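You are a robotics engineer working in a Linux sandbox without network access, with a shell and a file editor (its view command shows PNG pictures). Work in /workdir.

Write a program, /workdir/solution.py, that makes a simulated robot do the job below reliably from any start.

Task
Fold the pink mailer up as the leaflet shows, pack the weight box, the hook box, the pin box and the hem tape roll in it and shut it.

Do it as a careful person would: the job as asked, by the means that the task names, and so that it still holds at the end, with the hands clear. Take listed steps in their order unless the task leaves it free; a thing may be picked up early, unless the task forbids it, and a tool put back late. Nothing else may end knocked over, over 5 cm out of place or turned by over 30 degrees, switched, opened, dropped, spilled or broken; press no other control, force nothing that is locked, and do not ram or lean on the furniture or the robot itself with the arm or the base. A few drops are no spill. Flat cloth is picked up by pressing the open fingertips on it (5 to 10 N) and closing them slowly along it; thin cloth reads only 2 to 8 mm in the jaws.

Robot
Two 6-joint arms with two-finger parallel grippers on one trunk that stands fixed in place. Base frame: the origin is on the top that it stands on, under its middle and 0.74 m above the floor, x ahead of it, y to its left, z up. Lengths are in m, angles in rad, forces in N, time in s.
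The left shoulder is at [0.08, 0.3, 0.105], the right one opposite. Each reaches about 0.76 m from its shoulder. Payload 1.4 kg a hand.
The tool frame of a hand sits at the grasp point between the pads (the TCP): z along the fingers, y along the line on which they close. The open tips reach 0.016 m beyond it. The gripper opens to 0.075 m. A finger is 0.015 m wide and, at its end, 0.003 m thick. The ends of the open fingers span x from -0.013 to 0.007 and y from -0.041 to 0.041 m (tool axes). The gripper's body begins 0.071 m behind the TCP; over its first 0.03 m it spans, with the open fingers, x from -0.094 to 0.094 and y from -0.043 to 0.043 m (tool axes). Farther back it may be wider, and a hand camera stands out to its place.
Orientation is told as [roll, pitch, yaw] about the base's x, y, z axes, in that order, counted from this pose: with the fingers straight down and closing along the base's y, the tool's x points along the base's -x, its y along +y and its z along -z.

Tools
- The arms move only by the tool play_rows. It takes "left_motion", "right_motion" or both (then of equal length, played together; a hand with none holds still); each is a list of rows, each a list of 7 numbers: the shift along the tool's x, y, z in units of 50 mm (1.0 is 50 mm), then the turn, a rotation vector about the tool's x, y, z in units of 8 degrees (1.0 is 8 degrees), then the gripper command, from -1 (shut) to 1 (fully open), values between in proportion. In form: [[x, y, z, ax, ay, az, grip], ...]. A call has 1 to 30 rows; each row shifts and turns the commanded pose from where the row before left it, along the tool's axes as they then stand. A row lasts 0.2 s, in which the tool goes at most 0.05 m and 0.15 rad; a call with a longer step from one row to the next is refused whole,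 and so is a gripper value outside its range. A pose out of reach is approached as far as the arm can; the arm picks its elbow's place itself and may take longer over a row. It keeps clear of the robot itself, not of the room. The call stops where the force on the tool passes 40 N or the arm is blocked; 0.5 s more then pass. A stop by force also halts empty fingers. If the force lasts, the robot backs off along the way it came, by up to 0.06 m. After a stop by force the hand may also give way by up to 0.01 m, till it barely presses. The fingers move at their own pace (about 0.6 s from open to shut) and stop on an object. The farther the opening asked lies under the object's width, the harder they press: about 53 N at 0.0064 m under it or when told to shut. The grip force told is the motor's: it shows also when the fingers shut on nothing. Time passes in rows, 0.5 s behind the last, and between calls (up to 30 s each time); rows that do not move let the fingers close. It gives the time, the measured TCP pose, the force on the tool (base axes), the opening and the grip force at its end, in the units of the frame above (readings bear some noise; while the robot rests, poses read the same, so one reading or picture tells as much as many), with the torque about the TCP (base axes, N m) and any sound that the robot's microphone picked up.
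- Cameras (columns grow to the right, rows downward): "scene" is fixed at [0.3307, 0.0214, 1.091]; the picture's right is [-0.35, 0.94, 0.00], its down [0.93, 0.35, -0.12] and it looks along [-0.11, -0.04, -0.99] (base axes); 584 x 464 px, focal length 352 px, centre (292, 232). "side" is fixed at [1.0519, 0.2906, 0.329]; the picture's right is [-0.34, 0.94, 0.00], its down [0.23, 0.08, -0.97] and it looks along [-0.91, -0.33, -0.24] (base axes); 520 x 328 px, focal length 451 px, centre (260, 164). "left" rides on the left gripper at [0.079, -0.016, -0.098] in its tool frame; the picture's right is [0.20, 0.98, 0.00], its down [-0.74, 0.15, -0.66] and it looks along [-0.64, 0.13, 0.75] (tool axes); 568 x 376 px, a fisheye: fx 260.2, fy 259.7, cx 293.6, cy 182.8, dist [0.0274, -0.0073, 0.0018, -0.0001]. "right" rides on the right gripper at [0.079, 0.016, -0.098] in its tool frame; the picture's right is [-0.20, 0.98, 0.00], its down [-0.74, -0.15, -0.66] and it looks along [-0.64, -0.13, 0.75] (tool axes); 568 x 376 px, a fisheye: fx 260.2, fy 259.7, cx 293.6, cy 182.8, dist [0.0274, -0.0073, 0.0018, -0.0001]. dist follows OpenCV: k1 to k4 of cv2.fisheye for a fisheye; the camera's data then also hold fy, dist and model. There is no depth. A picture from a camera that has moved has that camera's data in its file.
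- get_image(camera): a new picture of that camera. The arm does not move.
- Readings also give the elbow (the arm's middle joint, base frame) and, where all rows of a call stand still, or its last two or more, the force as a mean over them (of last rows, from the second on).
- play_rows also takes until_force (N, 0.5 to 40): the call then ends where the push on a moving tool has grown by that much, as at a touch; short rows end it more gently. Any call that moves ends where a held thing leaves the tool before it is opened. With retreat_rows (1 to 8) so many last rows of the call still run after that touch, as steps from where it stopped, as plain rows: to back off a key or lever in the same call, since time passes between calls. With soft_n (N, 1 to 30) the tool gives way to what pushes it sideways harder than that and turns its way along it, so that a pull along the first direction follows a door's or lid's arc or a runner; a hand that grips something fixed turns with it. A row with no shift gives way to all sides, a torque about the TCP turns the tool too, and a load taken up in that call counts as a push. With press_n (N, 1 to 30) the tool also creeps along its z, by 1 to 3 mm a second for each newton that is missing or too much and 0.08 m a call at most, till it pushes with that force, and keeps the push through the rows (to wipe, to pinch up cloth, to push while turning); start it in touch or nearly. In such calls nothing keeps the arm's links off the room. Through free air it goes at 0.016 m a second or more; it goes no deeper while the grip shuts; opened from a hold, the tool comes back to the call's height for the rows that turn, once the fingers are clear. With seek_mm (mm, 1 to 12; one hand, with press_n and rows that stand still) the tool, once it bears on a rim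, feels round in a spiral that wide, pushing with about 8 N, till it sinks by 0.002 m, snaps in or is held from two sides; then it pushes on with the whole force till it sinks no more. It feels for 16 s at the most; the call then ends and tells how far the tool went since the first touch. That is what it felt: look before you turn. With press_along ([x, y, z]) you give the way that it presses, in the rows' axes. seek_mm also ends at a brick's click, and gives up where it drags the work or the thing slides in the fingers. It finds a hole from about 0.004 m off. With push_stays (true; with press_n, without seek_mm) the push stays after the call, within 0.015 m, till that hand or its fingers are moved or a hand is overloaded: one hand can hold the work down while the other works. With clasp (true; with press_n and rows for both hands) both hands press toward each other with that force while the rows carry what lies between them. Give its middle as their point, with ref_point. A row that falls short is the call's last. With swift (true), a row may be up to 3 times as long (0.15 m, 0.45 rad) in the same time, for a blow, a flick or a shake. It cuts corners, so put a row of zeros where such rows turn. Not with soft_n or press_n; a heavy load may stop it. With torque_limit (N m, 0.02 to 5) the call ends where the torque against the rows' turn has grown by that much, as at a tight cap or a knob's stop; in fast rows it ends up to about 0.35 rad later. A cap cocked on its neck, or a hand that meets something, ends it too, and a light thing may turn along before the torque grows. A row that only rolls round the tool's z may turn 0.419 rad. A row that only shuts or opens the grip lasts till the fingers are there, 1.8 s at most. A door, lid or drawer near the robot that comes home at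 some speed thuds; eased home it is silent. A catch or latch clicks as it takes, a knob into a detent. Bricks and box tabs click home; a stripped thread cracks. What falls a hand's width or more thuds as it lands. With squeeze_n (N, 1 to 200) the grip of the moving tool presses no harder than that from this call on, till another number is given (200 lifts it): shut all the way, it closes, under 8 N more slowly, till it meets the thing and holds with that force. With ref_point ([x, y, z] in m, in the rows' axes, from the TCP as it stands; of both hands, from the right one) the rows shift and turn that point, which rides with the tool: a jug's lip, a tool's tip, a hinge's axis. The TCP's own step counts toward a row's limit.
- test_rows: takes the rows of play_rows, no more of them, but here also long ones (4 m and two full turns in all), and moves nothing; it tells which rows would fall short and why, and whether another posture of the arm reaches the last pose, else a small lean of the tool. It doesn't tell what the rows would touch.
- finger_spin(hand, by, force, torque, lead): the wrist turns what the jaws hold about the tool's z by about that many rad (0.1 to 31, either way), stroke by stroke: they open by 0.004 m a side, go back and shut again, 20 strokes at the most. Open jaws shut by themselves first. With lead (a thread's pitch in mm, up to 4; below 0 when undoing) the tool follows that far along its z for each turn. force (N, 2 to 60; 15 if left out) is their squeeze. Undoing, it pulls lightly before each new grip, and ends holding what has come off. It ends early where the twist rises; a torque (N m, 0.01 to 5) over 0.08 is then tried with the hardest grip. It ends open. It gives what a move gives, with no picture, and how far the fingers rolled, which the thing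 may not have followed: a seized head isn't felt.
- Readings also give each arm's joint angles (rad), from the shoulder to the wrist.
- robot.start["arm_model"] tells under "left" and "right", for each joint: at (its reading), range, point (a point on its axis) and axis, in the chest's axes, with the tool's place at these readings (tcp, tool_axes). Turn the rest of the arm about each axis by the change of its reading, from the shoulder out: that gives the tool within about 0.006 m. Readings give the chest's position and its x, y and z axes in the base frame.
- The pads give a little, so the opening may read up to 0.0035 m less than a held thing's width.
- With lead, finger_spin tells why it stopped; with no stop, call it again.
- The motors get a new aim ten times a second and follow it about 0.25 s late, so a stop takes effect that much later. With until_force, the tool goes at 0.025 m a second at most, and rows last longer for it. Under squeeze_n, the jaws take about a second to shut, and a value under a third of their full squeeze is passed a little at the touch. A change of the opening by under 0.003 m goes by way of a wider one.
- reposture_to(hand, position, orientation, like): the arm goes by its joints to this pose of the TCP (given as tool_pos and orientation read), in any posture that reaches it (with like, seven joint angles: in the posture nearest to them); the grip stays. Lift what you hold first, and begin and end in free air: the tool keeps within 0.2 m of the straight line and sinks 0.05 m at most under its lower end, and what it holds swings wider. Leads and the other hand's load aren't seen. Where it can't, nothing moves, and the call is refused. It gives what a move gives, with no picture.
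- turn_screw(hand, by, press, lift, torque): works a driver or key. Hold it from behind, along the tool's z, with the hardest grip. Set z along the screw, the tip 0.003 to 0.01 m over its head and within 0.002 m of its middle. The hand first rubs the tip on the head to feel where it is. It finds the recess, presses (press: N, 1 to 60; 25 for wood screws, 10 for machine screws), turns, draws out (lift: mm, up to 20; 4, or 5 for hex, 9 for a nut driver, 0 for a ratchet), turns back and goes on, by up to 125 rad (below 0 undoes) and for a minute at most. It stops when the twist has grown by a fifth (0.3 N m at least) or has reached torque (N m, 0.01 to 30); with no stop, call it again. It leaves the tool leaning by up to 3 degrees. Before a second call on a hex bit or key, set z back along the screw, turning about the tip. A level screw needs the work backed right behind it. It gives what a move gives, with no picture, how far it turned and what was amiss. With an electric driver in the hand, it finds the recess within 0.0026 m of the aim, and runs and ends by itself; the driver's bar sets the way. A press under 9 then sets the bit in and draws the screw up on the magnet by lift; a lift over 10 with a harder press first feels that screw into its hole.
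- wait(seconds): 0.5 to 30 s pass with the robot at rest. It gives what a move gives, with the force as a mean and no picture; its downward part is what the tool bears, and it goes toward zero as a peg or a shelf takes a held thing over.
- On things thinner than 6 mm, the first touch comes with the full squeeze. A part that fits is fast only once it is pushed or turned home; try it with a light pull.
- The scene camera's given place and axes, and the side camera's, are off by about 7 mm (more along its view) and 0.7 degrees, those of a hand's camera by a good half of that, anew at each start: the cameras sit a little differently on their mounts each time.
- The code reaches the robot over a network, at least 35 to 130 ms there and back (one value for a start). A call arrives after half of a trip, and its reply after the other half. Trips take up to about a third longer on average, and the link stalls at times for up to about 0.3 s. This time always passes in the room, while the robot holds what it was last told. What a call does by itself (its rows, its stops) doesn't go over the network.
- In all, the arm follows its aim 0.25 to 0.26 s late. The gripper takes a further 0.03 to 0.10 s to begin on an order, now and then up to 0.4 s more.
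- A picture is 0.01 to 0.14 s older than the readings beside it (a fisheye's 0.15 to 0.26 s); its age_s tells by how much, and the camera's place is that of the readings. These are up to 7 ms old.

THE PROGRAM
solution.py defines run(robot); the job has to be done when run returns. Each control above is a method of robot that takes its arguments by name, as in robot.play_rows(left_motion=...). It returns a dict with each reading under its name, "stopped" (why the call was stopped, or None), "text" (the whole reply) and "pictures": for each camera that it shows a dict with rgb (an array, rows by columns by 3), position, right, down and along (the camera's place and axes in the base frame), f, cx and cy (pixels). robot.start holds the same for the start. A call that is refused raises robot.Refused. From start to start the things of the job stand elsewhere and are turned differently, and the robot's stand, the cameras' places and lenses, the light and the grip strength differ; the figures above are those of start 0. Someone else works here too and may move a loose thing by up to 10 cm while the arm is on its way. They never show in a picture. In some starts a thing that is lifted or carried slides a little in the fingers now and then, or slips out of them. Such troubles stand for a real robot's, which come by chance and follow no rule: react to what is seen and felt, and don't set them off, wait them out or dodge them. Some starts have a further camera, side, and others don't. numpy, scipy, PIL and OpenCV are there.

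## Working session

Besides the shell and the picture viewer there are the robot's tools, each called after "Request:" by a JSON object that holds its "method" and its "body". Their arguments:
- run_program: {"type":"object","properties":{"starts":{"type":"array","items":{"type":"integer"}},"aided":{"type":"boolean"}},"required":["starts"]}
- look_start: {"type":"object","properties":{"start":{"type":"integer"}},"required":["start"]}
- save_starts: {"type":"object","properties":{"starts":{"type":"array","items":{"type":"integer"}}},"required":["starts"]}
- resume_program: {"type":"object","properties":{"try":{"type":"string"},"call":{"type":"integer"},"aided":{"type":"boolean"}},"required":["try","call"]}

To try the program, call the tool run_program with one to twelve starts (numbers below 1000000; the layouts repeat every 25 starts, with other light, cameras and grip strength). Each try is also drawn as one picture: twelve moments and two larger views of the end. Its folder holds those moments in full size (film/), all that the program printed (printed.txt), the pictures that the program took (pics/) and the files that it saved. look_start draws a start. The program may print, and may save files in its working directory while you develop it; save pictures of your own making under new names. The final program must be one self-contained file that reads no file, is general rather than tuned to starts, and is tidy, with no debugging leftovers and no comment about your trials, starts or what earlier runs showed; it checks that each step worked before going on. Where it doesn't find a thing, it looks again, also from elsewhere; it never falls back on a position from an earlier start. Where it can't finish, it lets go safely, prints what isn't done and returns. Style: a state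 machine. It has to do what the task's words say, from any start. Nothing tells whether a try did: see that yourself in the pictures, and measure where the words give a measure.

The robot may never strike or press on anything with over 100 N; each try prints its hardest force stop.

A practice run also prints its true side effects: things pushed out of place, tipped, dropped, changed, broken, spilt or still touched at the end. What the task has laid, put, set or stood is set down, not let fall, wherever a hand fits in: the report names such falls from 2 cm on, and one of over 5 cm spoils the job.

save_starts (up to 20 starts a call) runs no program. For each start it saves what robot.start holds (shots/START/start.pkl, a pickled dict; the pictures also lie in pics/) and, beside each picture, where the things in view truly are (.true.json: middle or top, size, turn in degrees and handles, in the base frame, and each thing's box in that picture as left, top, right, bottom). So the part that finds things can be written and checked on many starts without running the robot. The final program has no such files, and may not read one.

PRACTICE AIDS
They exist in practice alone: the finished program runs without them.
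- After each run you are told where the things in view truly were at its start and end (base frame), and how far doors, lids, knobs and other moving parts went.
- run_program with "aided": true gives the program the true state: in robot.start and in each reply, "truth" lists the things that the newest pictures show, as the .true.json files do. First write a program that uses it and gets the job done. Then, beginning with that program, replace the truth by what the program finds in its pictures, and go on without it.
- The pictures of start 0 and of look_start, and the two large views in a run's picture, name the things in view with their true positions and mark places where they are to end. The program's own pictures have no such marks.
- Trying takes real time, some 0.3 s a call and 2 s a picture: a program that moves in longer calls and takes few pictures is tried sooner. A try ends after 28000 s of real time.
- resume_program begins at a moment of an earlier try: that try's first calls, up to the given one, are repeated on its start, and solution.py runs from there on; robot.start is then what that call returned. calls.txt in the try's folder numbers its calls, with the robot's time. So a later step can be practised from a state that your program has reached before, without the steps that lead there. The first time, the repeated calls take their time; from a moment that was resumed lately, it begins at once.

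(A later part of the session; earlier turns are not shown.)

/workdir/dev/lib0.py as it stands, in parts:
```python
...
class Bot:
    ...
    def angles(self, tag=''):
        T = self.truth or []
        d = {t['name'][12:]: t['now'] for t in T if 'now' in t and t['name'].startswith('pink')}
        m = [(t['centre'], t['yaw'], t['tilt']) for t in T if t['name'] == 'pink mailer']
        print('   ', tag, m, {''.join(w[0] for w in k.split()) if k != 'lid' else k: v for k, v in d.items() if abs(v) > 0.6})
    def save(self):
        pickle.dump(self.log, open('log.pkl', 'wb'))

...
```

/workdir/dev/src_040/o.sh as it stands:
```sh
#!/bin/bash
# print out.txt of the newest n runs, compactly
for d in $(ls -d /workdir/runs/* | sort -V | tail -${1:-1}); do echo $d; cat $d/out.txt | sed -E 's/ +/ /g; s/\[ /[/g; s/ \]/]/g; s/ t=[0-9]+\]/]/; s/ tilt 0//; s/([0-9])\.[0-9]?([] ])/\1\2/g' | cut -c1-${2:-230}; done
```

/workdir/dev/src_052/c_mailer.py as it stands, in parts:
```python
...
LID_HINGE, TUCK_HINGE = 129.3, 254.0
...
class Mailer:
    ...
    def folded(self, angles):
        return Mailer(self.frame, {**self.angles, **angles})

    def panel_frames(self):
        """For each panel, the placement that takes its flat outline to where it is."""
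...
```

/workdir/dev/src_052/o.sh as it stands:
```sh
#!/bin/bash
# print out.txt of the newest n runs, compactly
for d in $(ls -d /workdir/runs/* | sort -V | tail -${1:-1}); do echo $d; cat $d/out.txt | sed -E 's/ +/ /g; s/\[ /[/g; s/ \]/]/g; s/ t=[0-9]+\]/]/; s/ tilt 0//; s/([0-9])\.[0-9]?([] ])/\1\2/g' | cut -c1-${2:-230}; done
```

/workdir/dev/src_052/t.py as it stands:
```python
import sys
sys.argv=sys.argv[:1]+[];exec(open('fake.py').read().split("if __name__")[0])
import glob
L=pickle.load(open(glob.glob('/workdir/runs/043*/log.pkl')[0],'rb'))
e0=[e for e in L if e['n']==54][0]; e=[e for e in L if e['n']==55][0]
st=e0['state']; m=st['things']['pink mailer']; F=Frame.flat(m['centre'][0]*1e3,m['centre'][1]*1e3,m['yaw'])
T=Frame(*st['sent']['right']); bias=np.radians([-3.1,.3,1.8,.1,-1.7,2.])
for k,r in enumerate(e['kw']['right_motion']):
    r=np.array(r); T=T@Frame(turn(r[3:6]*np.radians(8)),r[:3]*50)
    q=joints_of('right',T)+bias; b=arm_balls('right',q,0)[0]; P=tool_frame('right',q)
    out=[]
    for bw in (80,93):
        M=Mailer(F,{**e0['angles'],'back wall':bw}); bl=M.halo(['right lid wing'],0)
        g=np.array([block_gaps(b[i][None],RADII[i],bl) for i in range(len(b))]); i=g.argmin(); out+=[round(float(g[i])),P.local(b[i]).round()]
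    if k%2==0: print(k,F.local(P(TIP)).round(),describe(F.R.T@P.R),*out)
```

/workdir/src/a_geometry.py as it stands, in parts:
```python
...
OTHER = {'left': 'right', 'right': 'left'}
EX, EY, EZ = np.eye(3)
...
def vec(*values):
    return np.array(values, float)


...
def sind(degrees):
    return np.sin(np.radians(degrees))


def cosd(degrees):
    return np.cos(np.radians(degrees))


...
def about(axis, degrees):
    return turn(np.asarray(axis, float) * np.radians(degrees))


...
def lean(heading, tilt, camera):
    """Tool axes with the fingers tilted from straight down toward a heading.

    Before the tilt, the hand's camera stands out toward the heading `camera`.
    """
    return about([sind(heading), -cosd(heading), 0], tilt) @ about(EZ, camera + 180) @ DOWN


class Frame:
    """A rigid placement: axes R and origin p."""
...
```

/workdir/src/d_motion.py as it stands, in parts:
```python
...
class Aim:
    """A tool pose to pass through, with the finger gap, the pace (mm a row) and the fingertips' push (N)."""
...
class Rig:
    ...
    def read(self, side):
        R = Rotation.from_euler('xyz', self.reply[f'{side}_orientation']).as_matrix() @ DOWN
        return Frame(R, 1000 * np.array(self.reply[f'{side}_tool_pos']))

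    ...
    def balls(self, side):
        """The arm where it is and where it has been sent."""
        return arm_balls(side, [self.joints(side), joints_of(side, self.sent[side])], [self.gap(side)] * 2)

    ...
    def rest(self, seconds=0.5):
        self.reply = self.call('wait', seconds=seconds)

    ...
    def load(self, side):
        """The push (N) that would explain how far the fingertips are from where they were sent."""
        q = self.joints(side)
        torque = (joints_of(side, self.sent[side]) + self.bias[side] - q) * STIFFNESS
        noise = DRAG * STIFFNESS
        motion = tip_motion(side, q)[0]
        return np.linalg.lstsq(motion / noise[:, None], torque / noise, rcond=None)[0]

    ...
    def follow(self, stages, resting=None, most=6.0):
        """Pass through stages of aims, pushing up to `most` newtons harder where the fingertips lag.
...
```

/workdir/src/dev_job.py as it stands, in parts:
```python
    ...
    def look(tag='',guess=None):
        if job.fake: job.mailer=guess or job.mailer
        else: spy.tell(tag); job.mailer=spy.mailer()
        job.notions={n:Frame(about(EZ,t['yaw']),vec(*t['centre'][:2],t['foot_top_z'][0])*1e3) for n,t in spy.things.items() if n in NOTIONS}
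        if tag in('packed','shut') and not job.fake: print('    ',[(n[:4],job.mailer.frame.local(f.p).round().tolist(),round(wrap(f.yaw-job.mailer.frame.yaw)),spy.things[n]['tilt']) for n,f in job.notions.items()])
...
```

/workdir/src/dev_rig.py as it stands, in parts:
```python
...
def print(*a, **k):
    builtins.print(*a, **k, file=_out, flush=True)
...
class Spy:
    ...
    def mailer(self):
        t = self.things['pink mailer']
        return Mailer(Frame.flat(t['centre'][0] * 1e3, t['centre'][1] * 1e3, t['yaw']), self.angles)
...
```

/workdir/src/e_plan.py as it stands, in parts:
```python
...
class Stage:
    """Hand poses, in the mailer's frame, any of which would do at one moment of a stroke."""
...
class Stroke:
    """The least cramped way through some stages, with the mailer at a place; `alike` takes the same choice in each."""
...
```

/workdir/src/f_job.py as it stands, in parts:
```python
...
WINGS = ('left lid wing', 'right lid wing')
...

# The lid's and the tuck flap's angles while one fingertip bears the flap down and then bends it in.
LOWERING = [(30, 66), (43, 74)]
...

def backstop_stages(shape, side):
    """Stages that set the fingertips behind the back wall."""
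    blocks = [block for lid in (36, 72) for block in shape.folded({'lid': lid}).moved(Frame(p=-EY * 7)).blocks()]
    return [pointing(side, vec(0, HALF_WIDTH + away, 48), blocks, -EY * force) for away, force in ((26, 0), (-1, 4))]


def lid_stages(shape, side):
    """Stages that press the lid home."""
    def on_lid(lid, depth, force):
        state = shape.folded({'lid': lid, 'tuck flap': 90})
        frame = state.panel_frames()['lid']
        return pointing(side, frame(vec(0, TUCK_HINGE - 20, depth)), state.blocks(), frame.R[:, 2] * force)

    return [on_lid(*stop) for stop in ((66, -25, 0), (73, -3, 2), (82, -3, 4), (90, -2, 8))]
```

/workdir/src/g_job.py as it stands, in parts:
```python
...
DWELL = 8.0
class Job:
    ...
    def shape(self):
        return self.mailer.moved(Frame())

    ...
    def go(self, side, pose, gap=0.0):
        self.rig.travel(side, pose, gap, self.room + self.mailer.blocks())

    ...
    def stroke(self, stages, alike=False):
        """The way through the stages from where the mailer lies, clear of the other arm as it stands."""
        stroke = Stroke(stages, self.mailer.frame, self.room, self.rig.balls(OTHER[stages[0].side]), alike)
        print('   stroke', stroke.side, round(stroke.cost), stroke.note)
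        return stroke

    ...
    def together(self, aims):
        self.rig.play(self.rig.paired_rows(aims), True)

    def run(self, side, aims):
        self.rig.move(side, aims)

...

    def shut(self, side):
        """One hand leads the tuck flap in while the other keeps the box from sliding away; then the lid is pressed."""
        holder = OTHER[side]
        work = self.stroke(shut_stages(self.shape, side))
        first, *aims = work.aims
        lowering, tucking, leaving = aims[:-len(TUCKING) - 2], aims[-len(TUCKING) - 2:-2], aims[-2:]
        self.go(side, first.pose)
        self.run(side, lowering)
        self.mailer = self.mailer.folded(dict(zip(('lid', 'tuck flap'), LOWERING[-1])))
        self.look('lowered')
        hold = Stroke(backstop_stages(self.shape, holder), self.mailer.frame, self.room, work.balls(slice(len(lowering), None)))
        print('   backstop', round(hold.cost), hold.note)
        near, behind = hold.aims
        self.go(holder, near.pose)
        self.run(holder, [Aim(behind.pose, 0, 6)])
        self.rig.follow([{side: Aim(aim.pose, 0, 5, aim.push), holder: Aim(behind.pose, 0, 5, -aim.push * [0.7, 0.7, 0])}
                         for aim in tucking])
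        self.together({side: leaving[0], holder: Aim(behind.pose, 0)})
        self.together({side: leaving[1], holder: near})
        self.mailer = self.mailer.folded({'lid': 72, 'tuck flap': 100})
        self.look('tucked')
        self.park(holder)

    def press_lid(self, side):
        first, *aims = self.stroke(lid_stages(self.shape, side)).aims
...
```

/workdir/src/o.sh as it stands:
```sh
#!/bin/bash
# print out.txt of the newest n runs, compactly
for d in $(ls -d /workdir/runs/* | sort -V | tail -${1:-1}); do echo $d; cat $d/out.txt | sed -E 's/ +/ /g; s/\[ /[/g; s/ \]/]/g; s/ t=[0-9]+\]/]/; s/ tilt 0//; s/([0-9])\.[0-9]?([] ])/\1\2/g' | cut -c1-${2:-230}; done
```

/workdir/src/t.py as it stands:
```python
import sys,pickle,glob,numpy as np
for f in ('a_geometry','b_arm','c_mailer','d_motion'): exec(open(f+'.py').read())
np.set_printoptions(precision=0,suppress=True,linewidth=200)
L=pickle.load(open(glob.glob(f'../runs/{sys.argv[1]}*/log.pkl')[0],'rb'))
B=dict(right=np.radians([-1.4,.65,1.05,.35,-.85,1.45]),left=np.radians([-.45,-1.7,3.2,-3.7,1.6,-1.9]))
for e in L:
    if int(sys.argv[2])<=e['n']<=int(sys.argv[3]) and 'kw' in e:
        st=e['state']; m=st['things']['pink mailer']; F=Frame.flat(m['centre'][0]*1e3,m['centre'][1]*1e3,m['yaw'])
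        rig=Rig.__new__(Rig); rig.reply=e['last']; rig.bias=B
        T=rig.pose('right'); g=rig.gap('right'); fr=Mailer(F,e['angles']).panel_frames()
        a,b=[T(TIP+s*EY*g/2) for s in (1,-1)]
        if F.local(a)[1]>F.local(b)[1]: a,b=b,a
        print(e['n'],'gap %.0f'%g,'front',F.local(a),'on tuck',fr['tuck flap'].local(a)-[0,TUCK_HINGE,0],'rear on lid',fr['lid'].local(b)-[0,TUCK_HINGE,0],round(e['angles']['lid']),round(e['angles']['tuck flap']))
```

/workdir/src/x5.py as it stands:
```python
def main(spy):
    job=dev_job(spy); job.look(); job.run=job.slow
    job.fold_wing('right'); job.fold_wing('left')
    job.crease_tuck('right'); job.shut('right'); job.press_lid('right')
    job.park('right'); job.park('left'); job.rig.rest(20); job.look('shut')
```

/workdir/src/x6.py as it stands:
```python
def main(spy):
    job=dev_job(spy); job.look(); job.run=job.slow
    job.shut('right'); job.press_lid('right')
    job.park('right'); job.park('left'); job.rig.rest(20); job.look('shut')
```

Request:
{"method": "resume_program", "body": {"try": "061_start4", "call": 237, "aided": true}}

```text
start 4: the program ran to its end; ended at 638 s after 24 calls; force stops 0; side effects: none; picture: runs/062_start4/film.png
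truly, at the start (base frame, m): pink mailer middle [0.233, 0.035, 0.002], turned 45.0 degrees; weight box middle [0.544, 0.328, 0.014], turned -137.0 degrees; pink mailer inside top [0.231, 0.038, 0.003], turned 45.0 degrees; hook box middle [0.465, 0.264, 0.015], turned -144.0 degrees; pin box middle [0.593, 0.267, 0.014], turned -139.0 degrees; hem tape roll middle [0.514, 0.202, 0.015], turned -141.0 degrees; pink mailer right inner wall middle [0.376, 0.178, 0.002], turned to 0.0 degrees (shut 90.0, open 0.0); notions order tray middle [0.529, 0.265, 0.005], turned -141.0 degrees; pink mailer right wall top middle [0.351, 0.153, 0.002], turned to 0.0 degrees (shut 90.0, open 0.0); pink mailer right back ear middle [0.253, 0.19, 0.002], turned to 0.0 degrees (shut 90.0, open 0.0); pink mailer right outer wall middle [0.326, 0.128, 0.002], turned to 0.0 degrees (shut 90.0, open 0.0); pink mailer right lid wing middle [0.176, 0.25, 0.002], turned to 0.0 degrees (shut 90.0, open 0.0); pink mailer right front ear middle [0.388, 0.055, 0.002], turned to -0.0 degrees (shut 90.0, open 0.0); pink mailer left front ear middle [0.213, -0.119, 0.002], turned to -0.0 degrees (shut 90.0, open 0.0); pink mailer front wall middle [0.301, -0.033, 0.002], turned to 0.0 degrees (shut 90.0, open 0.0); pink mailer back wall middle [0.165, 0.104, 0.002], turned to -0.0 degrees (shut 90.0, open 0.0)
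truly, at the end (base frame, m): pink mailer middle [0.344, -0.006, 0.002], turned -76.0 degrees; weight box middle [0.354, 0.046, 0.012], turned 116.0 degrees; pink mailer inside top [0.348, -0.005, 0.003], turned -76.0 degrees; hook box middle [0.378, -0.034, 0.013], turned 105.0 degrees; pin box middle [0.313, 0.023, 0.02], turned -70.0 degrees; hem tape roll middle [0.331, -0.047, 0.022], turned -77.0 degrees; pink mailer right wall top middle [0.368, -0.098, 0.067], turned to 89.0 degrees (shut 90.0, open 0.0); pink mailer right lid wing middle [0.377, -0.085, 0.109], turned to 94.8 degrees (shut 90.0, open 0.0); pink mailer right front ear middle [0.331, -0.107, 0.035], turned to 89.5 degrees (shut 90.0, open 0.0); pink mailer left lid wing middle [0.335, 0.081, 0.109], turned to 92.3 degrees (shut 90.0, open 0.0); pink mailer right outer wall middle [0.368, -0.101, 0.034], turned to 89.6 degrees (shut 90.0, open 0.0); pink mailer left wall top middle [0.321, 0.087, 0.067], turned to 80.5 degrees (shut 90.0, open 0.0); pink mailer right inner wall middle [0.367, -0.094, 0.035], turned to 90.3 degrees (shut 90.0, open 0.0); pink mailer left back ear middle [0.356, 0.095, 0.033], turned to 89.6 degrees (shut 90.0, open 0.0); pink mailer left outer wall middle [0.32, 0.09, 0.034], turned to 89.6 degrees (shut 90.0, open 0.0); pink mailer left inner wall middle [0.322, 0.083, 0.036], turned to 98.8 degrees (shut 90.0, open 0.0)
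truly, parts that move: pink mailer right inner wall turns from 90 (shut) to 0 (open) degrees: 0 at the start, 0 to 90.3 on the way, 90.3 at the end; pink mailer right wall top turns from 90 (shut) to 0 (open) degrees: 0 at the start, 0 to 89.1 on the way, 89 at the end; pink mailer right back ear turns from 90 (shut) to 0 (open) degrees: 0 at the start, 0 to 0 on the way, 0 at the end; pink mailer right outer wall turns from 90 (shut) to 0 (open) degrees: 0 at the start, 0 to 89.6 on the way, 89.6 at the end; pink mailer right lid wing turns from 90 (shut) to 0 (open) degrees: 0 at the start, 0 to 164.1 on the way, 94.8 at the end; pink mailer right front ear turns from 90 (shut) to 0 (open) degrees: -0 at the start, -0 to 89.5 on the way, 89.5 at the end; pink mailer left front ear turns from 90 (shut) to 0 (open) degrees: -0 at the start, -0 to 89.5 on the way, 89.5 at the end; pink mailer front wall turns from 90 (shut) to 0 (open) degrees: 0 at the start, 0 to 86 on the way, 86 at the end
```

```bash
cd /workdir/src; ./o.sh 1 200 | sed -E 's/ (lfe|lbe|low|lwt|liw|rfe|rbe|row|rwt|riw|bw|llw|rlw)=[0-9]+//g; s/, /,/g'; python3 t.py 062 238 256 | cut -d' ' -f1,4- | sed -E 's/rear on lid \[[^]]*\]//'
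```

```text
/workdir/runs/062_start4
bias True
 [237] [299,-4,2] -86 fw=86 lid=10 tf=51
 stroke right 3 0 0 0 0 0 0 0 0 0 0 0 48>21 c-80 | 36>26 c-82
 [239] 0 err [-1 -0 0] load [0 -0 0] |0.2| [299,-4,2] -86 fw=86 lid=12 tf=52
 [240] 1 err [-1 2 1] load [-0 -0 -1] |1.0| [299,-4,2] -86 fw=86 lid=31 tf=60
 [241] 2 err [-1 2 1] load [0 -0 -0] |1.5| [299,-4,2] -86 fw=86 lid=43 tf=73
 [241] lowered [299,-4,2] -86 fw=86 lid=43 tf=73
 backstop 1 0 0 60>-116 c97
 [243] 0 err [-0 -0 -3] load [0 -0 0] |0.0| [299,-4,2] -86 fw=86 lid=44 tf=73
 [244] r lag [-0 -1 -3] x [0 0 0] ff [-0 2 -1] l lag [0 1 3] x [0 0 0] ff [0 -1 0] [299,-4,2] -86 fw=86 lid=47 tf=90
 [245] r lag [-0 -2 -2] x [-0 0 -0] ff [-0 3 -1] l lag [0 1 1] x [-0 0 0] ff [0 -2 0] [299,-4,2] -86 fw=86 lid=51 tf=111
 [246] r lag [-0 -2 -2] x [-0 -0 -1] ff [0 3 -0] l lag [0 1 1] x [-0 0 1] ff [0 -2 0] [299,-4,2] -86 fw=86 lid=48 tf=120
 [247] r lag [1 -7 -0] x [-0 -0 -1] ff [0 3 -0] l lag [0 2 0] x [-0 0 1] ff [-0 -2 0] [298,-4,2] -86 fw=86 lid=25 tf=63
 [248] r lag [1 -4 0] x [0 -3 0] ff [0 3 -0] l lag [-0 2 -0] x [-0 1 1] ff [-0 -2 0] [297,-4,2] -86 fw=86 lid=25 tf=63
 [249] r lag [1 -1 1] x [0 -4 1] ff [0 3 -0] l lag [-0 3 -0] x [-0 1 1] ff [-0 -2 0] [297,-4,2] -86 fw=86 lid=25 tf=63
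 [250] r lag [-1 -0 -3] x [0 -5 2] ff [-0 3 0] l lag [-0 2 -1] x [-0 1 1] ff [0 -2 0] [297,-4,2] -86 fw=86 lid=25 tf=63
 [251] err [1 -1 -0] load [0 -0 0] ff [0 0 0] gap 0/0 [297,-4,2] -86 fw=86 lid=25 tf=63
 [252] err [0 -1 -1] load [0 -0 1] ff [0 0 0] gap 0/0 [297,-4,2] -86 fw=86 lid=25 tf=63
 [252] tucked [297,-4,2] -86 fw=86 lid=25 tf=63
 stroke right 1 0 0 0 0 24>33 c-159 | 12>33 c-158
 [255] 0 err [4 -10 -1] load [-0 0 -1] |2.0| [317,-12,2] -77 fw=86 lid=30 tf=105
 [256] 1 err [6 -13 0] load [-0 1 -4] |4.0| [323,-10,2] -77 fw=86 lid=40 tf=99
 [257] 2 err [9 -13 -6] load [-0 0 -5] |8.0| [344,-6,2] -76 fw=86 lid=54 tf=84
 [259] shut [344,-6,2] -76 fw=86 lid=32 tf=66
 [('weig',[-48.0,22.0,3],-168,0),('hook',[35.0,26.0,3],-179,0),('pin ',[-36.0,-23.0,3],6,27),('hem ',[37.0,-23.0,3],-1,25)]
 [261] shut [344,-6,2] -76
 [('weig',[-48.0,22.0,3],-168,0),('hook',[35.0,26.0,3],-179,0),('pin ',[-36.0,-23.0,3],6,27),('hem ',[37.0,-23.0,3],-1,25)]
238 front [ -0.  26. 228.] on tuck [ -0.  37. -20.]  10 51
239 front [ -1.  11. 207.] on tuck [-1. 35. -0.]  12 52
240 front [ -2. -30. 174.] on tuck [-2. 33.  2.]  31 60
241 front [ -2. -49. 145.] on tuck [-2. 34.  2.]  43 73
242 front [ -1. -49. 144.] on tuck [-1. 34.  2.]  44 73
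243 front [ -1. -49. 144.] on tuck [-1. 34.  2.]  44 73
244 front [  0. -47. 129.] on tuck [ 0. 34.  2.]  47 90
245 front [  1. -41. 115.] on tuck [ 1. 34.  1.]  51 111
246 front [  0. -38. 103.] on tuck [ 0. 51.  0.]  48 120
247 front [ -2. -37.  86.] on tuck [-2. 46. 98.]  25 63
248 front [ -1. -39.  85.] on tuck [-1. 48. 99.]  25 63
249 front [ -1. -41.  84.] on tuck [ -1.  51. 100.]  25 63
250 front [  2. -46.  74.] on tuck [  2.  55. 111.]  25 63
251 front [  1. -60.  68.] on tuck [  1.  69. 118.]  25 63
252 front [  1. -88.  99.] on tuck [ 1. 98. 88.]  25 63
253 front [  0. -88.  99.] on tuck [ 0. 98. 88.]  25 63
254 front [-17. -39. 138.] on tuck [-17.  79.  34.]  17 86
255 front [-15. -62. 102.] on tuck [-15.  99.   9.]  30 105
256 front [-14. -76.  88.] on tuck [-14.  99.   7.]  40 99
```

```bash
cd /workdir/src; python3 - <<'E'
s=open('f_job.py').read()
i=s.index("# The lid's and the tuck flap's angles while one fingertip"); j=s.index('def backstop_stages'); k=s.index('def lid_stages')
s=s[:i]+'''# Shutting with one open hand: the front finger bears the tuck flap down and bends it in, the rear finger joins in to
# lower the lid and then presses it home alone. Each stage gives the lid's and the flap's angle, and then either the
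# hand's tilt and gap or how far the rear finger stays off the lid.
LOWERING = [(30, 66, 0, 62), (43, 74, 0, 62)]
TUCKING = [(47, 92, 9), (50, 107, 6), (54, 118, 0), (63, 118, -1), (72, 116, -1)]
HOMING = [(76, 102, 26, 48), (79, 98, 8, 60), (85, 93, 3, 64), (92, 89, 0, 64)]


def shut_stages(shape, side):
    ways, stages = [(sway, camera) for sway in (-36, -24, -12, 0, 12, 24, 36) for camera in (0, 180)], []
    first = shape.angles['lid'], shape.angles['tuck flap'] + 3, 0, 62
    for row in [first] * 2 + [row for row in LOWERING if row[0] > first[0] + 8] + TUCKING + HOMING:
        lid, tuck, *hand = row
        state = shape.folded({'lid': lid, 'tuck flap': tuck})
        frames = state.panel_frames()
        front = frames['tuck flap'](vec(0, TUCK_HINGE + 37, 1))
        rear = frames['lid'](vec(0, TUCK_HINGE - 37, -hand[0] if row in TUCKING else 1))
        if row in TUCKING:
            hand = np.degrees(np.arctan2(*(rear - front)[:0:-1])), np.linalg.norm(rear - front)
        tilt, gap = hand
        half = vec(0, cosd(tilt), sind(tilt)) * gap / 2
        tips = (rear - half if row in HOMING else front + half) + EZ * 24 * (not stages)
        if row in HOMING:
            push = -EZ * np.interp(lid, (76, 92), (2, 7))
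        else:
            push = frames['tuck flap'].R[:, 2] * 0.065 * np.clip(tuck - 52, 0, 50) - EZ * (lid > 52)
        axes = np.array([lean(90, tilt, camera) @ about(EY, sway) for sway, camera in ways])
        blocks = state.blocks(('lid', 'tuck flap', 'front wall') + WINGS)
        stages.append(Stage(side, axes, tips, blocks, gap, push, np.array([((sway - 18) / 24) ** 2 if False else (sway / 24) ** 2 for sway, _ in ways])))
    return stages


'''.replace("((sway - 18) / 24) ** 2 if False else ","")+s[j:k].rstrip()+'\n'
open('f_job.py','w').write(s)
s=open('g_job.py').read()
i=s.index('    def shut(self, side):')
s=s[:i]+'''    def shut(self, side):
        """One hand leads the tuck flap in and presses the lid home; the other keeps the box from sliding away."""
        holder, count = OTHER[side], len(TUCKING) + len(HOMING)
        work = self.stroke(shut_stages(self.shape, side), True)
        first, *aims = work.aims
        self.go(side, first.pose, first.gap)
        self.run(side, aims[:-count])
        self.mailer = self.mailer.folded(dict(zip(('lid', 'tuck flap'), LOWERING[-1])))
        self.look('lowered')
        hold = Stroke(backstop_stages(self.shape, holder), self.mailer.frame, self.room, work.balls(slice(-count - 1, None)))
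        print('   backstop', round(hold.cost), hold.note)
        near, behind = hold.aims
        self.go(holder, near.pose)
        self.run(holder, [Aim(behind.pose, 0, 6)])
        stages = [{side: Aim(aim.pose, aim.gap, 5, aim.push), holder: Aim(behind.pose, 0, 5, -aim.push * [0.7, 0.7, 0])}
                  for aim in aims[-count:]]
        self.rig.follow(stages[:-2])
        for stage in stages[-2:]:
            self.together(stage)
        self.rig.rest(DWELL)
        self.together({side: Aim(Frame(p=EZ * 30) @ aims[-1].pose, aims[-1].gap), holder: near})
        self.mailer = self.mailer.folded({'lid': 90, 'tuck flap': 90})
        self.look('shut')
'''
open('g_job.py','w').write(s)
E
sed -i "s/ job.press_lid('right')//" x5.py x6.py
./mk.sh x6.py 061_start4 237; OMP_NUM_THREADS=1 python3 fake.py 061_start4:237 | cut -c1-240
```

```text
bias True
   stroke right 33 6 3 2 2 2 2 2 2 2 2 2 2 2 36>93 c-86 | 37>82 c-79 | 39>72 c-74 | 42>66 c-70 | 46>58 c-65 | 51>53 c-61 | 43>62 c-68 | 37>83 c-80 | 36>89 c-83 | 36>93 c-86
   backstop 1 0 0 60>-116 c97
061_start4:237 robot time 630 cpu 0.9
```

Request:
{"method": "resume_program", "body": {"try": "061_start4", "call": 237, "aided": true}}

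```text
start 4: the program ran to its end; ended at 637 s after 26 calls; force stops 0; side effects: none; picture: runs/063_start4/film.png
truly, at the start (base frame, m): pink mailer middle [0.233, 0.035, 0.002], turned 45.0 degrees; weight box middle [0.544, 0.328, 0.014], turned -137.0 degrees; pink mailer inside top [0.231, 0.038, 0.003], turned 45.0 degrees; hook box middle [0.465, 0.264, 0.015], turned -144.0 degrees; pin box middle [0.593, 0.267, 0.014], turned -139.0 degrees; hem tape roll middle [0.514, 0.202, 0.015], turned -141.0 degrees; pink mailer right inner wall middle [0.376, 0.178, 0.002], turned to 0.0 degrees (shut 90.0, open 0.0); notions order tray middle [0.529, 0.265, 0.005], turned -141.0 degrees; pink mailer right wall top middle [0.351, 0.153, 0.002], turned to 0.0 degrees (shut 90.0, open 0.0); pink mailer right back ear middle [0.253, 0.19, 0.002], turned to 0.0 degrees (shut 90.0, open 0.0); pink mailer right outer wall middle [0.326, 0.128, 0.002], turned to 0.0 degrees (shut 90.0, open 0.0); pink mailer right lid wing middle [0.176, 0.25, 0.002], turned to 0.0 degrees (shut 90.0, open 0.0); pink mailer right front ear middle [0.388, 0.055, 0.002], turned to -0.0 degrees (shut 90.0, open 0.0); pink mailer left front ear middle [0.213, -0.119, 0.002], turned to -0.0 degrees (shut 90.0, open 0.0); pink mailer front wall middle [0.301, -0.033, 0.002], turned to 0.0 degrees (shut 90.0, open 0.0); pink mailer back wall middle [0.165, 0.104, 0.002], turned to -0.0 degrees (shut 90.0, open 0.0)
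truly, at the end (base frame, m): pink mailer middle [0.299, -0.005, 0.002], turned -86.0 degrees; weight box middle [0.32, 0.045, 0.012], turned 106.0 degrees; pink mailer inside top [0.303, -0.004, 0.003], turned -86.0 degrees; hook box middle [0.328, -0.038, 0.013], turned 94.0 degrees; pin box middle [0.277, 0.029, 0.021], turned -80.0 degrees; pink mailer right wall top middle [0.306, -0.099, 0.067], turned to 88.9 degrees (shut 90.0, open 0.0); pink mailer right outer wall middle [0.307, -0.103, 0.034], turned to 89.6 degrees (shut 90.0, open 0.0); pink mailer right inner wall middle [0.306, -0.096, 0.035], turned to 90.5 degrees (shut 90.0, open 0.0); pink mailer left wall top middle [0.292, 0.09, 0.067], turned to 80.6 degrees (shut 90.0, open 0.0); pink mailer right front ear middle [0.269, -0.102, 0.035], turned to 89.5 degrees (shut 90.0, open 0.0); pink mailer right lid wing middle [0.306, -0.089, 0.04], turned to 94.9 degrees (shut 90.0, open 0.0); pink mailer left outer wall middle [0.292, 0.094, 0.034], turned to 89.6 degrees (shut 90.0, open 0.0); pink mailer left inner wall middle [0.292, 0.087, 0.036], turned to 98.7 degrees (shut 90.0, open 0.0); pink mailer left lid wing middle [0.293, 0.082, 0.04], turned to 90.8 degrees (shut 90.0, open 0.0); notions order tray middle [0.529, 0.266, 0.005], turned -141.0 degrees; pink mailer left front ear middle [0.254, 0.087, 0.035], turned to 89.5 degrees (shut 90.0, open 0.0)
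truly, parts that move: pink mailer right inner wall turns from 90 (shut) to 0 (open) degrees: 0 at the start, 0 to 90.5 on the way, 90.5 at the end; pink mailer right wall top turns from 90 (shut) to 0 (open) degrees: 0 at the start, 0 to 89.1 on the way, 88.9 at the end; pink mailer right back ear turns from 90 (shut) to 0 (open) degrees: 0 at the start, 0 to 0 on the way, 0 at the end; pink mailer right outer wall turns from 90 (shut) to 0 (open) degrees: 0 at the start, 0 to 89.6 on the way, 89.6 at the end; pink mailer right lid wing turns from 90 (shut) to 0 (open) degrees: 0 at the start, 0 to 94.9 on the way, 94.9 at the end; pink mailer right front ear turns from 90 (shut) to 0 (open) degrees: -0 at the start, -0 to 89.5 on the way, 89.5 at the end; pink mailer left front ear turns from 90 (shut) to 0 (open) degrees: -0 at the start, -0 to 89.5 on the way, 89.5 at the end; pink mailer front wall turns from 90 (shut) to 0 (open) degrees: 0 at the start, 0 to 86 on the way, 86 at the end
```

```bash
cd /workdir/src; ./o.sh 1 200 | sed -E 's/ (lfe|lbe|low|lwt|liw|rfe|rbe|row|rwt|riw|bw|llw|rlw)=[0-9]+//g; s/, /,/g'; python3 t.py 063 238 256 | cut -d' ' -f1,2- 
```

```text
/workdir/runs/063_start4
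bias True
 [237] [299,-4,2] -86 fw=86 lid=10 tf=51
 stroke right 33 6 3 2 2 2 2 2 2 2 2 2 2 2 36>93 c-86 | 37>82 c-79 | 39>72 c-74 | 42>66 c-70 | 46>58 c-65 | 51>53 c-61 | 43>62 c-68 | 37>83 c-80 | 36>89 c-83 | 36>93 c-86
 [239] 0 err [-0 -0 0] load [-0 0 -0] |0.1| [299,-4,2] -86 lid=10 tf=54
 [240] 1 err [-1 0 0] load [-0 0 -1] |0.9| [299,-4,2] -86 fw=86 lid=30 tf=64
 [241] 2 err [-1 1 1] load [-0 0 -1] |1.4| [299,-4,2] -86 fw=86 lid=42 tf=74
 [241] lowered [299,-4,2] -86 fw=86 lid=42 tf=74
 backstop 1 0 0 60>-116 c97
 [243] 0 err [-0 -0 -3] load [0 -0 0] |0.0| [299,-4,2] -86 lid=42 tf=74
 [244] r lag [-0 0 -1] x [0 0 0] ff [0 1 -1] l lag [0 1 2] x [0 0 0] ff [-0 -1 0] [299,-4,2] -86 lid=46 tf=90
 [245] r lag [-0 -1 -1] x [-0 0 -0] ff [-0 3 -1] l lag [0 1 2] x [-0 0 0] ff [0 -2 0] [299,-4,2] -86 fw=86 lid=48 tf=107
 [246] r lag [-0 -1 -3] x [-0 0 -0] ff [0 3 -1] l lag [0 1 1] x [-0 0 0] ff [-0 -2 0] [299,-4,2] -86 fw=86 lid=51 tf=118
 [247] r lag [-0 -4 -4] x [-1 0 -1] ff [-0 3 -1] l lag [0 1 1] x [-0 0 1] ff [-0 -2 0] [299,-4,2] -86 fw=86 lid=59 tf=125
 [248] r lag [0 -3 -3] x [-1 0 -2] ff [-0 3 -1] l lag [0 1 1] x [-0 0 1] ff [-0 -2 0] [299,-4,2] -86 fw=86 lid=59 tf=125
 [249] r lag [0 -2 -3] x [-2 0 -3] ff [0 3 -1] l lag [0 1 1] x [-0 1 1] ff [-0 -2 0] [299,-4,2] -86 fw=86 lid=60 tf=124
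 [250] r lag [1 -2 -2] x [-2 0 -3] ff [-0 3 -0] l lag [-0 1 -0] x [-0 1 2] ff [0 -2 0] [299,-4,2] -86 fw=86 lid=68 tf=126
 [251] r lag [0 7 10] x [-1 -0 -3] ff [0 0 -2] l lag [-2 -2 -2] x [-0 1 2] ff [0 0 0] [299,-4,2] -86 fw=86 lid=81 tf=96
 [252] r lag [0 6 9] x [0 -1 -0] ff [0 0 -2] l lag [-2 -1 -2] x [-1 1 1] ff [0 0 0] [299,-4,2] -86 fw=86 lid=81 tf=96
 [253] r lag [-2 5 8] x [2 -1 2] ff [0 0 -2] l lag [-1 -1 -1] x [-1 1 1] ff [0 0 0] [299,-4,2] -86 fw=86 lid=81 tf=96
 [254] r lag [-9 6 4] x [3 -2 4] ff [0 0 -2] l lag [-0 -0 -2] x [-1 0 1] ff [0 0 0] [299,-5,2] -86 fw=86 lid=80 tf=96
 [255] r lag [-8 6 3] x [1 -1 3] ff [0 0 -2] l lag [-0 -0 -2] x [-1 0 0] ff [0 0 0] [299,-5,2] -86 fw=86 lid=80 tf=96
 [256] r lag [-4 5 4] x [-0 -0 2] ff [0 0 -2] l lag [-0 -0 -1] x [-1 0 0] ff [0 0 0] [299,-5,2] -86 fw=86 lid=81 tf=96
 [257] err [5 -2 -9] load [1 -1 0] ff [0 0 -4] gap 64/64 [299,-5,2] -86 fw=86 lid=89 tf=90
 [258] err [5 -2 -2] load [-0 -0 -5] ff [0 0 -7] gap 64/64 [299,-5,2] -86 fw=86 lid=91 tf=88
 [260] err [2 -0 -0] load [0 -0 2] ff [0 0 0] gap 64/64 [299,-5,2] -86 fw=86 lid=91 tf=88
 [260] shut [299,-5,2] -86 fw=86 lid=91 tf=88
 [('weig',[-48.0,24.0,3],-168,0),('hook',[35.0,27.0,3],-180,0),('pin ',[-35.0,-20.0,3],6,29),('hem ',[36.0,-19.0,3],0,27)]
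 [263] shut [299,-5,2] -86
 [('weig',[-48.0,24.0,3],-168,0),('hook',[35.0,27.0,3],-180,0),('pin ',[-35.0,-20.0,3],6,29),('hem ',[36.0,-19.0,3],0,27)]
238 gap 62 front [  0.  17. 229.] on tuck [  0.  46. -16.] rear on lid [ -0.  33. -35.] 10 51
239 gap 62 front [ -0.  15. 209.] on tuck [-0. 36. -2.] rear on lid [ -0.  13. -33.] 10 54
240 gap 62 front [ -1. -31. 174.] on tuck [-1. 35.  1.] rear on lid [ -1. -14. -21.] 30 64
241 gap 62 front [ -1. -50. 145.] on tuck [-1. 36.  1.] rear on lid [ -1. -30. -11.] 42 74
242 gap 62 front [ -1. -50. 145.] on tuck [-1. 36.  2.] rear on lid [ -1. -31. -10.] 42 74
243 gap 62 front [ -1. -50. 145.] on tuck [-1. 36.  2.] rear on lid [ -1. -31. -10.] 42 74
244 gap 60 front [  0. -49. 129.] on tuck [ 0. 38.  2.] rear on lid [  0. -36.  -8.] 46 90
245 gap 50 front [  1. -43. 117.] on tuck [ 1. 39.  2.] rear on lid [  1. -37.  -5.] 48 107
246 gap 40 front [  0. -39. 109.] on tuck [ 0. 38.  1.] rear on lid [  1. -36.  -0.] 51 118
247 gap 39 front [  0. -41.  93.] on tuck [ 0. 40. -0.] rear on lid [  0. -38.   1.] 59 125
248 gap 39 front [ -0. -42.  92.] on tuck [-0. 40. -1.] rear on lid [  0. -38.   1.] 59 125
249 gap 39 front [ -0. -42.  92.] on tuck [-0. 40. -1.] rear on lid [ -0. -38.   1.] 60 124
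250 gap 40 front [ -1. -46.  74.] on tuck [-1. 40. -3.] rear on lid [ -1. -39.   1.] 68 126
251 gap 48 front [  0. -70.  60.] on tuck [ 0. 24. -7.] rear on lid [ -1. -35.   1.] 81 96
252 gap 48 front [  1. -69.  60.] on tuck [ 1. 23. -6.] rear on lid [ -1. -35.   0.] 81 96
253 gap 48 front [  2. -68.  62.] on tuck [ 2. 23. -5.] rear on lid [  2. -36.  -1.] 81 96
254 gap 60 front [  9. -86.  74.] on tuck [  9.  12. -24.] rear on lid [  9. -34.   1.] 80 96
255 gap 60 front [  7. -86.  75.] on tuck [  7.  12. -24.] rear on lid [  8. -34.   1.] 80 96
256 gap 60 front [  3. -85.  74.] on tuck [  3.  12. -22.] rear on lid [  3. -35.   0.] 81 96
```

```bash
cd /workdir; python3 -c "
from PIL import Image
im=Image.open('runs/063_start4/film.png'); im.crop((60,600,580,1000)).resize((780,600)).save('dev/v.png')"; cp -r src dev/src_063
```

```text
(no output)
```

View /workdir/dev/v.png

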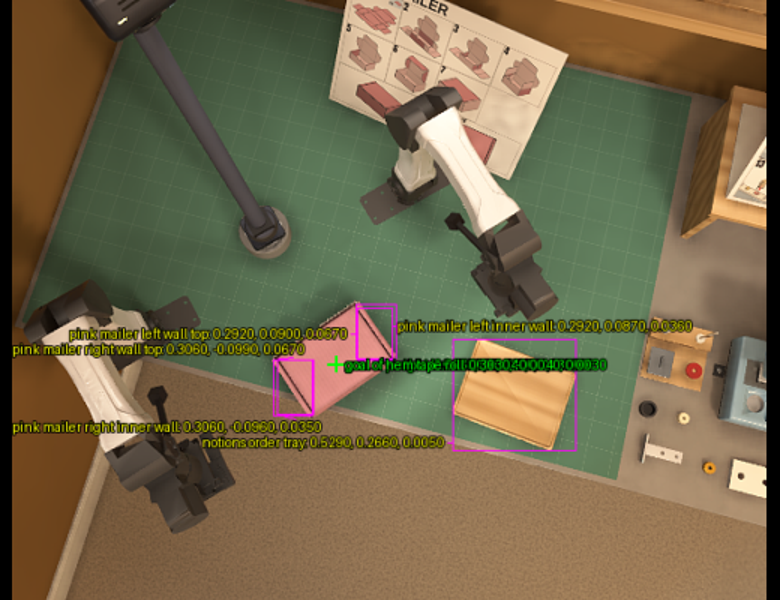

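```bash
cd /workdir/src; python3 - <<'E'
s=open('f_job.py').read()
s=s.replace("TUCKING = [(47, 92, 9), (50, 107, 6), (54, 118, 0), (63, 118, -1), (72, 116, -1)]","TUCKING = [(47, 92, 9), (51, 107, 6), (55, 115, 0), (64, 114, -1), (72, 112, -1)]")
s=s.replace("HOMING = [(76, 102, 26, 48), (79, 98, 8, 60),","HOMING = [(75, 102, 17, 50), (79, 98, 6, 60),")
open('f_job.py','w').write(s)
E
cat v0.py v5.py; cat ../dev/mont.py; ls ../shots/0 ../shots/0/pics; ls ../runs/024*/ | head -30; cat ../shots/0/pics/*left.json | head -50
```

```text
for f in ('a_geometry','b_arm','c_mailer'): exec(open(f+'.py').read())
import pickle,glob
from scipy.ndimage import map_coordinates
np.set_printoptions(precision=1,suppress=True,linewidth=200)
class Cam:
    def __init__(s,p):
        s.rgb=p['rgb']; R=np.column_stack([p['right'],p['down'],p['along']]); s.T=Frame(Rotation.from_matrix(R).as_matrix(),1e3*np.array(p['position']))
        s.f=vec(p['f'],p.get('fy',p['f'])); s.c=vec(p['cx'],p['cy']); s.k=p['dist'] if p.get('model')=='fisheye' else None
        x=np.log(s.rgb.astype('f4')+8); s.pink=cv2.GaussianBlur(np.clip(x[...,0]+x[...,2]-2*x[...,1],-.3,.35)*(1),(0,0),.6); s.dark=s.rgb.max(2)<85
        s.pink[s.dark&(s.pink>0)]=0
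    def proj(s,X,T=None):
        L=(T or s.T).local(X)
        if s.k is None: return L[...,:2]/L[...,2:]*s.f+s.c
        r=np.hypot(L[...,0],L[...,1])+1e-9; t=np.arctan2(r,L[...,2]); d=t*(1+sum(k*t**(2*i+2) for i,k in enumerate(s.k)))
        return L[...,:2]*(d/r)[...,None]*s.f+s.c
def samp(im,uv,cval=np.nan): return map_coordinates(im,[uv[...,1],uv[...,0]],order=1,cval=cval)
def outline_samples():
    from matplotlib.path import Path
def inside(P):
    m=np.zeros(len(P),bool)
    for p in PANELS.values():
        c=p.outline[:,:2].astype('f4'); m|=np.array([cv2.pointPolygonTest(c,(float(x),float(y)),False)>=0 for x,y in P[:,:2]])
    return m
S=[];N=[]
for p in PANELS.values():
    o=p.outline; mid=o.mean(0)
    for a,b in zip(o,np.roll(o,-1,0)):
        L=np.linalg.norm(b-a); n=np.cross(b-a,EZ)/L; n*=np.sign(n@(a-mid)); k=max(1,int(L/4))
        for t in (np.arange(k)+.5)/k: S.append(a+(b-a)*t); N.append(n)
S=np.array(S);N=np.array(N); keep=~inside(S+N*5)&~inside(S+N*2); S=S[keep];N=N[keep]
for sx in (1,-1):
    for sy in (1,-1):
        for y in np.arange(23,45,3): S=np.vstack([S,[88.5*sx,y*sy,1.5],[93*sx,y*sy,1.5]]); N=np.vstack([N,[sx,0,0],[-sx,0,0]])
        for k in range(3): S=np.vstack([S,[90.7*sx,20.5*sy,1.5],[90.7*sx,47*sy,1.5]]); N=np.vstack([N,[0,sy,0],[0,-sy,0]])
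def fit(c,F):
    X=F(S); Nw=N@F.R.T; T=c.T; best=None
    if c.k is not None:
        blur=cv2.GaussianBlur(c.pink,(0,0),3)
        for a in np.arange(-8,8.1,1.5):
          for b in np.arange(-8,8.1,1.5):
            for r in (-4,0,4):
                U=T@Frame(turn(np.radians([a,b,r]))); sc=np.nansum(samp(blur,c.proj(X-Nw*6,U))-samp(blur,c.proj(X+Nw*6,U)))
                if best is None or sc>best[0]: best=(sc,U)
        T=best[1]
    for rng in (14,10,7,5,4,3,3,3):
        up=np.sign(((T.p-X)*Nw).sum(1))[:,None]*-1.5*EZ; Y=X+up
        uv=c.proj(Y,T); tt=c.proj(Y+np.cross(Nw,EZ),T)-uv; n=tt[:,::-1]*[1,-1]; n/=np.linalg.norm(n,axis=1)[:,None]; n*=np.sign(((c.proj(Y+Nw,T)-uv)*n).sum(1))[:,None]
        d=np.arange(-rng,rng+.01,.25); P=uv[:,None]+d[:,None]*n[:,None]
        g=np.nan_to_num(samp(c.pink,P-1.2*n[:,None])-samp(c.pink,P+1.2*n[:,None])); g*=samp(cv2.dilate(c.dark.astype('u1'),np.ones((3,3))).astype('f4'),P+4*n[:,None],1)<.5
        w=np.maximum(g-g.max(1,keepdims=True)*.7,0)*(np.abs(d-d[g.argmax(1)][:,None])<2); e=(w*d).sum(1)/(w.sum(1)+1e-9); ok=g.max(1)>.15
        G=np.stack([((c.proj(Y+v*.1,T)-uv)*n).sum(1)*10 for v in np.eye(3)],1)
        J=-np.c_[G,np.cross(Y-T.p,G)]; x=np.zeros(6)
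        for it in range(5):
            wt=ok/(1+((e-J@x)/(rng/5))**2); x=np.linalg.solve(J.T@(J*wt[:,None])+np.diag([1/15**2]*3+[1/.1**2]*3),J.T@(wt*e))
        T=Frame(turn(x[3:])@T.R,T.p+x[:3])
    r=(e-J@x)[ok]; return T,np.median(np.abs(r)),ok.sum()
if __name__=='__main__':
    F=Frame.flat(233.3,35.4,45); u,v=np.meshgrid(np.arange(-250,250,.333),np.arange(325,-140,-.333)); W=F(np.stack([u,v,0*u+3],-1)); acc=0;ws=0; out={}
    for run in ('020_start4','020_start29'):
        for e in pickle.load(open(f'../runs/{run}/log.pkl','rb')):
            if e['name']!='get_image': continue
            s=e['kw']['camera']; c=Cam(e['r']['pictures'][s]); T,r,n=fit(c,F)
            out.setdefault((run,s),[]).append((e['last'],c.T.R,c.T.p,T.R,T.p,r,n))
            if s=='scene': continue
            D=T@c.T.inverse(); tcp=np.array(e['last'][s+'_tool_pos'])*1e3
            print(run[4:],s,n,round(r,2),'tcp err',D(tcp)-tcp,'rot',np.degrees(turn_vector(D.R)))
            uv=c.proj(W,T).astype('f4'); im=cv2.remap(c.rgb,uv[...,0],uv[...,1],cv2.INTER_CUBIC).astype('f4'); d=T.p-W; w=(d[...,2]/np.linalg.norm(d,axis=-1)**2*200)**6
            w=w*cv2.erode((im.max(2)>75).astype('u1'),np.ones((5,5)))*(r<.8); acc=acc+im*w[...,None]; ws=ws+w
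    pickle.dump(out,open('calib.pkl','wb'))
    im=(acc/(ws[...,None]+1e-9))[...,::-1].astype('u1').copy(); cv2.imwrite('../pics/ortho.png',im)
exec(open('v0.py').read().split("if __name__")[0]); exec(open('d_motion.py').read())
from scipy.optimize import least_squares
import os,sys
if not os.path.exists('calib2.pkl'):
  out={}
  for run,F in (('024_start0',Frame.flat(92,-106,45)),('024_start6',Frame.flat(162.6,-35.4,45)),('024_start11',Frame.flat(140,90,90)),('020_start4',Frame.flat(233.3,35.4,45)),('020_start29',Frame.flat(233.3,35.4,45))):
    for e in pickle.load(open(f'../runs/{run}/log.pkl','rb')):
        if e['name']=='touch': out.setdefault((run,e['side']),[]).append((e['last'],))
        if e['name']!='get_image' or e['kw']['camera']=='scene': continue
        s=e['kw']['camera']; c=Cam(e['r']['pictures'][s]); T,r,n=fit(c,F); out.setdefault((run,s),[]).append((e['last'],c.T.R,c.T.p,T.R,T.p,r,n,F.p))
  pickle.dump(out,open('calib2.pkl','wb'))
for (run,s),L in pickle.load(open('calib2.pkl','rb')).items():
    data=[];touch=[]
    for l in L:
        rig=Rig.__new__(Rig); rig.reply=l[0]; T=rig.read(s); q=joints_of(s,T)
        if len(l)==1: touch.append(q); continue
        last,R0,p0,R1,p1,r,n,mid=l
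        if r>.8 or n<150 or T.p[2]<28: continue
        data.append((q,T.inverse()@Frame(R0,p0),Frame(R1,p1),mid))
    def res(x):
        out=[]
        for q,C,Tt,mid in data:
            P=tool_frame(s,q+np.radians(x[:6]))@C@Frame(turn(np.radians(x[6:9])),x[9:12]); look=Tt.local(mid)
            out+=list(P(look)-Tt(look))+list(np.degrees(turn_vector(P.R@Tt.R.T))*2)
        return np.r_[out,x[:6]/5,x[6:9]/.5,x[9:12]/4]
    x=least_squares(res,np.zeros(12),loss='soft_l1').x; r=res(x)[:-12].reshape(-1,6)
    print(run[4:],s,len(data),'joint',x[:6],'camrot',x[6:9],'campos',x[9:12],'mad',np.median(np.abs(r),0),'touch z',np.array([tool_frame(s,q+np.radians(x[:6]))(TIP)[2] for q in touch]))
import sys,cv2,numpy as np,glob,os
# usage: mont.py out cols scale files...
out,cols,sc=sys.argv[1],int(sys.argv[2]),float(sys.argv[3])
ims=[]
for f in sys.argv[4:]:
    im=cv2.imread(f); im=cv2.resize(im,None,fx=sc,fy=sc,interpolation=cv2.INTER_CUBIC if sc>1 else cv2.INTER_AREA)
    cv2.putText(im,os.path.basename(f)[:-4],(5,18),0,0.55,(0,255,255),2); ims.append(im)
h=max(i.shape[0] for i in ims); w=max(i.shape[1] for i in ims)
ims=[cv2.copyMakeBorder(i,0,h-i.shape[0],0,w-i.shape[1],0) for i in ims]
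while len(ims)%cols: ims.append(np.zeros((h,w,3),np.uint8))
cv2.imwrite(out,np.vstack([np.hstack(ims[k:k+cols]) for k in range(0,len(ims),cols)]))
../shots/0:
pics
start.pkl

../shots/0/pics:
000_left.json
000_left.png
000_left.true.json
000_right.json
000_right.png
000_right.true.json
000_scene.json
000_scene.png
000_scene.true.json
000_side.json
000_side.png
000_side.true.json
../runs/024_start0/:
calls.txt
film
film.png
log.pkl
out.txt
pics
printed.txt
solution.py

../runs/024_start11/:
calls.txt
film
film.png
log.pkl
out.txt
pics
printed.txt
solution.py

../runs/024_start6/:
calls.txt
film
film.png
log.pkl
out.txt
pics
printed.txt
solution.py
{"position": [0.3201, 0.2781, 0.225], "right": [-0.2067, 0.9783, -0.007], "down": [0.7487, 0.1627, 0.6427], "along": [0.6299, 0.1276, -0.7661], "f": 260.2, "cx": 293.6, "cy": 182.8, "fy": 259.7, "dist": [0.0274, -0.0073, 0.0018, -0.0001], "model": "fisheye", "age_s": 0.217}
```

```bash
cd /workdir; python3 - <<'E'
import pickle,numpy as np,cv2
ims=[]
for n in (0,1,6,8,11,13,17,22,24):
    s=pickle.load(open(f'shots/{n}/start.pkl','rb')); im=s['pictures']['scene']['rgb']; p=s['pictures']['scene']
    print(n,im.shape,p['position'],p['f'],list(s['pictures']),s['pictures']['left']['rgb'].shape,{k:v for k,v in s['pictures']['left'].items() if k in('f','fy','cx','cy','dist')})
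    ims.append(cv2.resize(im,(584,464)))
cv2.imwrite('dev/v.png',np.vstack([np.hstack(ims[i:i+3]) for i in (0,3,6)])[...,::-1])
E
```

```text
0 (464, 584, 3) [0.3307 0.0214 1.091 ] 352.4 ['scene', 'right', 'left', 'side'] (376, 568, 3) {'f': 260.2, 'cx': 293.6, 'cy': 182.8, 'fy': 259.7, 'dist': array([ 0.0274, -0.0073,  0.0018, -0.0001])}
1 (464, 584, 3) [ 0.0818 -0.1802  1.0584] 494.6 ['scene', 'right', 'left', 'side'] (376, 568, 3) {'f': 260.2, 'cx': 293.6, 'cy': 182.8, 'fy': 259.7, 'dist': array([ 0.0274, -0.0073,  0.0018, -0.0001])}
6 (464, 584, 3) [ 0.2672 -0.0274  1.0918] 443.4 ['scene', 'right', 'left', 'side'] (376, 568, 3) {'f': 260.2, 'cx': 293.6, 'cy': 182.8, 'fy': 259.7, 'dist': array([ 0.0274, -0.0073,  0.0018, -0.0001])}
8 (464, 584, 3) [ 5.3770e-01 -8.0000e-04  1.0472e+00] 455.9 ['scene', 'right', 'left', 'side'] (376, 568, 3) {'f': 260.2, 'cx': 293.6, 'cy': 182.8, 'fy': 259.7, 'dist': array([ 0.0274, -0.0073,  0.0018, -0.0001])}
11 (464, 584, 3) [0.5771 0.2718 1.4308] 637.4 ['scene', 'right', 'left', 'side'] (376, 568, 3) {'f': 260.2, 'cx': 293.6, 'cy': 182.8, 'fy': 259.7, 'dist': array([ 0.0274, -0.0073,  0.0018, -0.0001])}
13 (464, 584, 3) [ 0.1348 -0.1869  1.0136] 497.4 ['scene', 'right', 'left', 'side'] (376, 568, 3) {'f': 260.2, 'cx': 293.6, 'cy': 182.8, 'fy': 259.7, 'dist': array([ 0.0274, -0.0073,  0.0018, -0.0001])}
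17 (464, 584, 3) [0.2921 0.0534 1.0735] 445.2 ['scene', 'right', 'left', 'side'] (376, 568, 3) {'f': 260.2, 'cx': 293.6, 'cy': 182.8, 'fy': 259.7, 'dist': array([ 0.0274, -0.0073,  0.0018, -0.0001])}
22 (464, 584, 3) [0.464  0.0884 1.0933] 488.9 ['scene', 'right', 'left', 'side'] (376, 568, 3) {'f': 260.2, 'cx': 293.6, 'cy': 182.8, 'fy': 259.7, 'dist': array([ 0.0274, -0.0073,  0.0018, -0.0001])}
24 (464, 584, 3) [ 0.18   -0.1527  1.0129] 447.1 ['scene', 'right', 'left', 'side'] (376, 568, 3) {'f': 260.2, 'cx': 293.6, 'cy': 182.8, 'fy': 259.7, 'dist': array([ 0.0274, -0.0073,  0.0018, -0.0001])}
```

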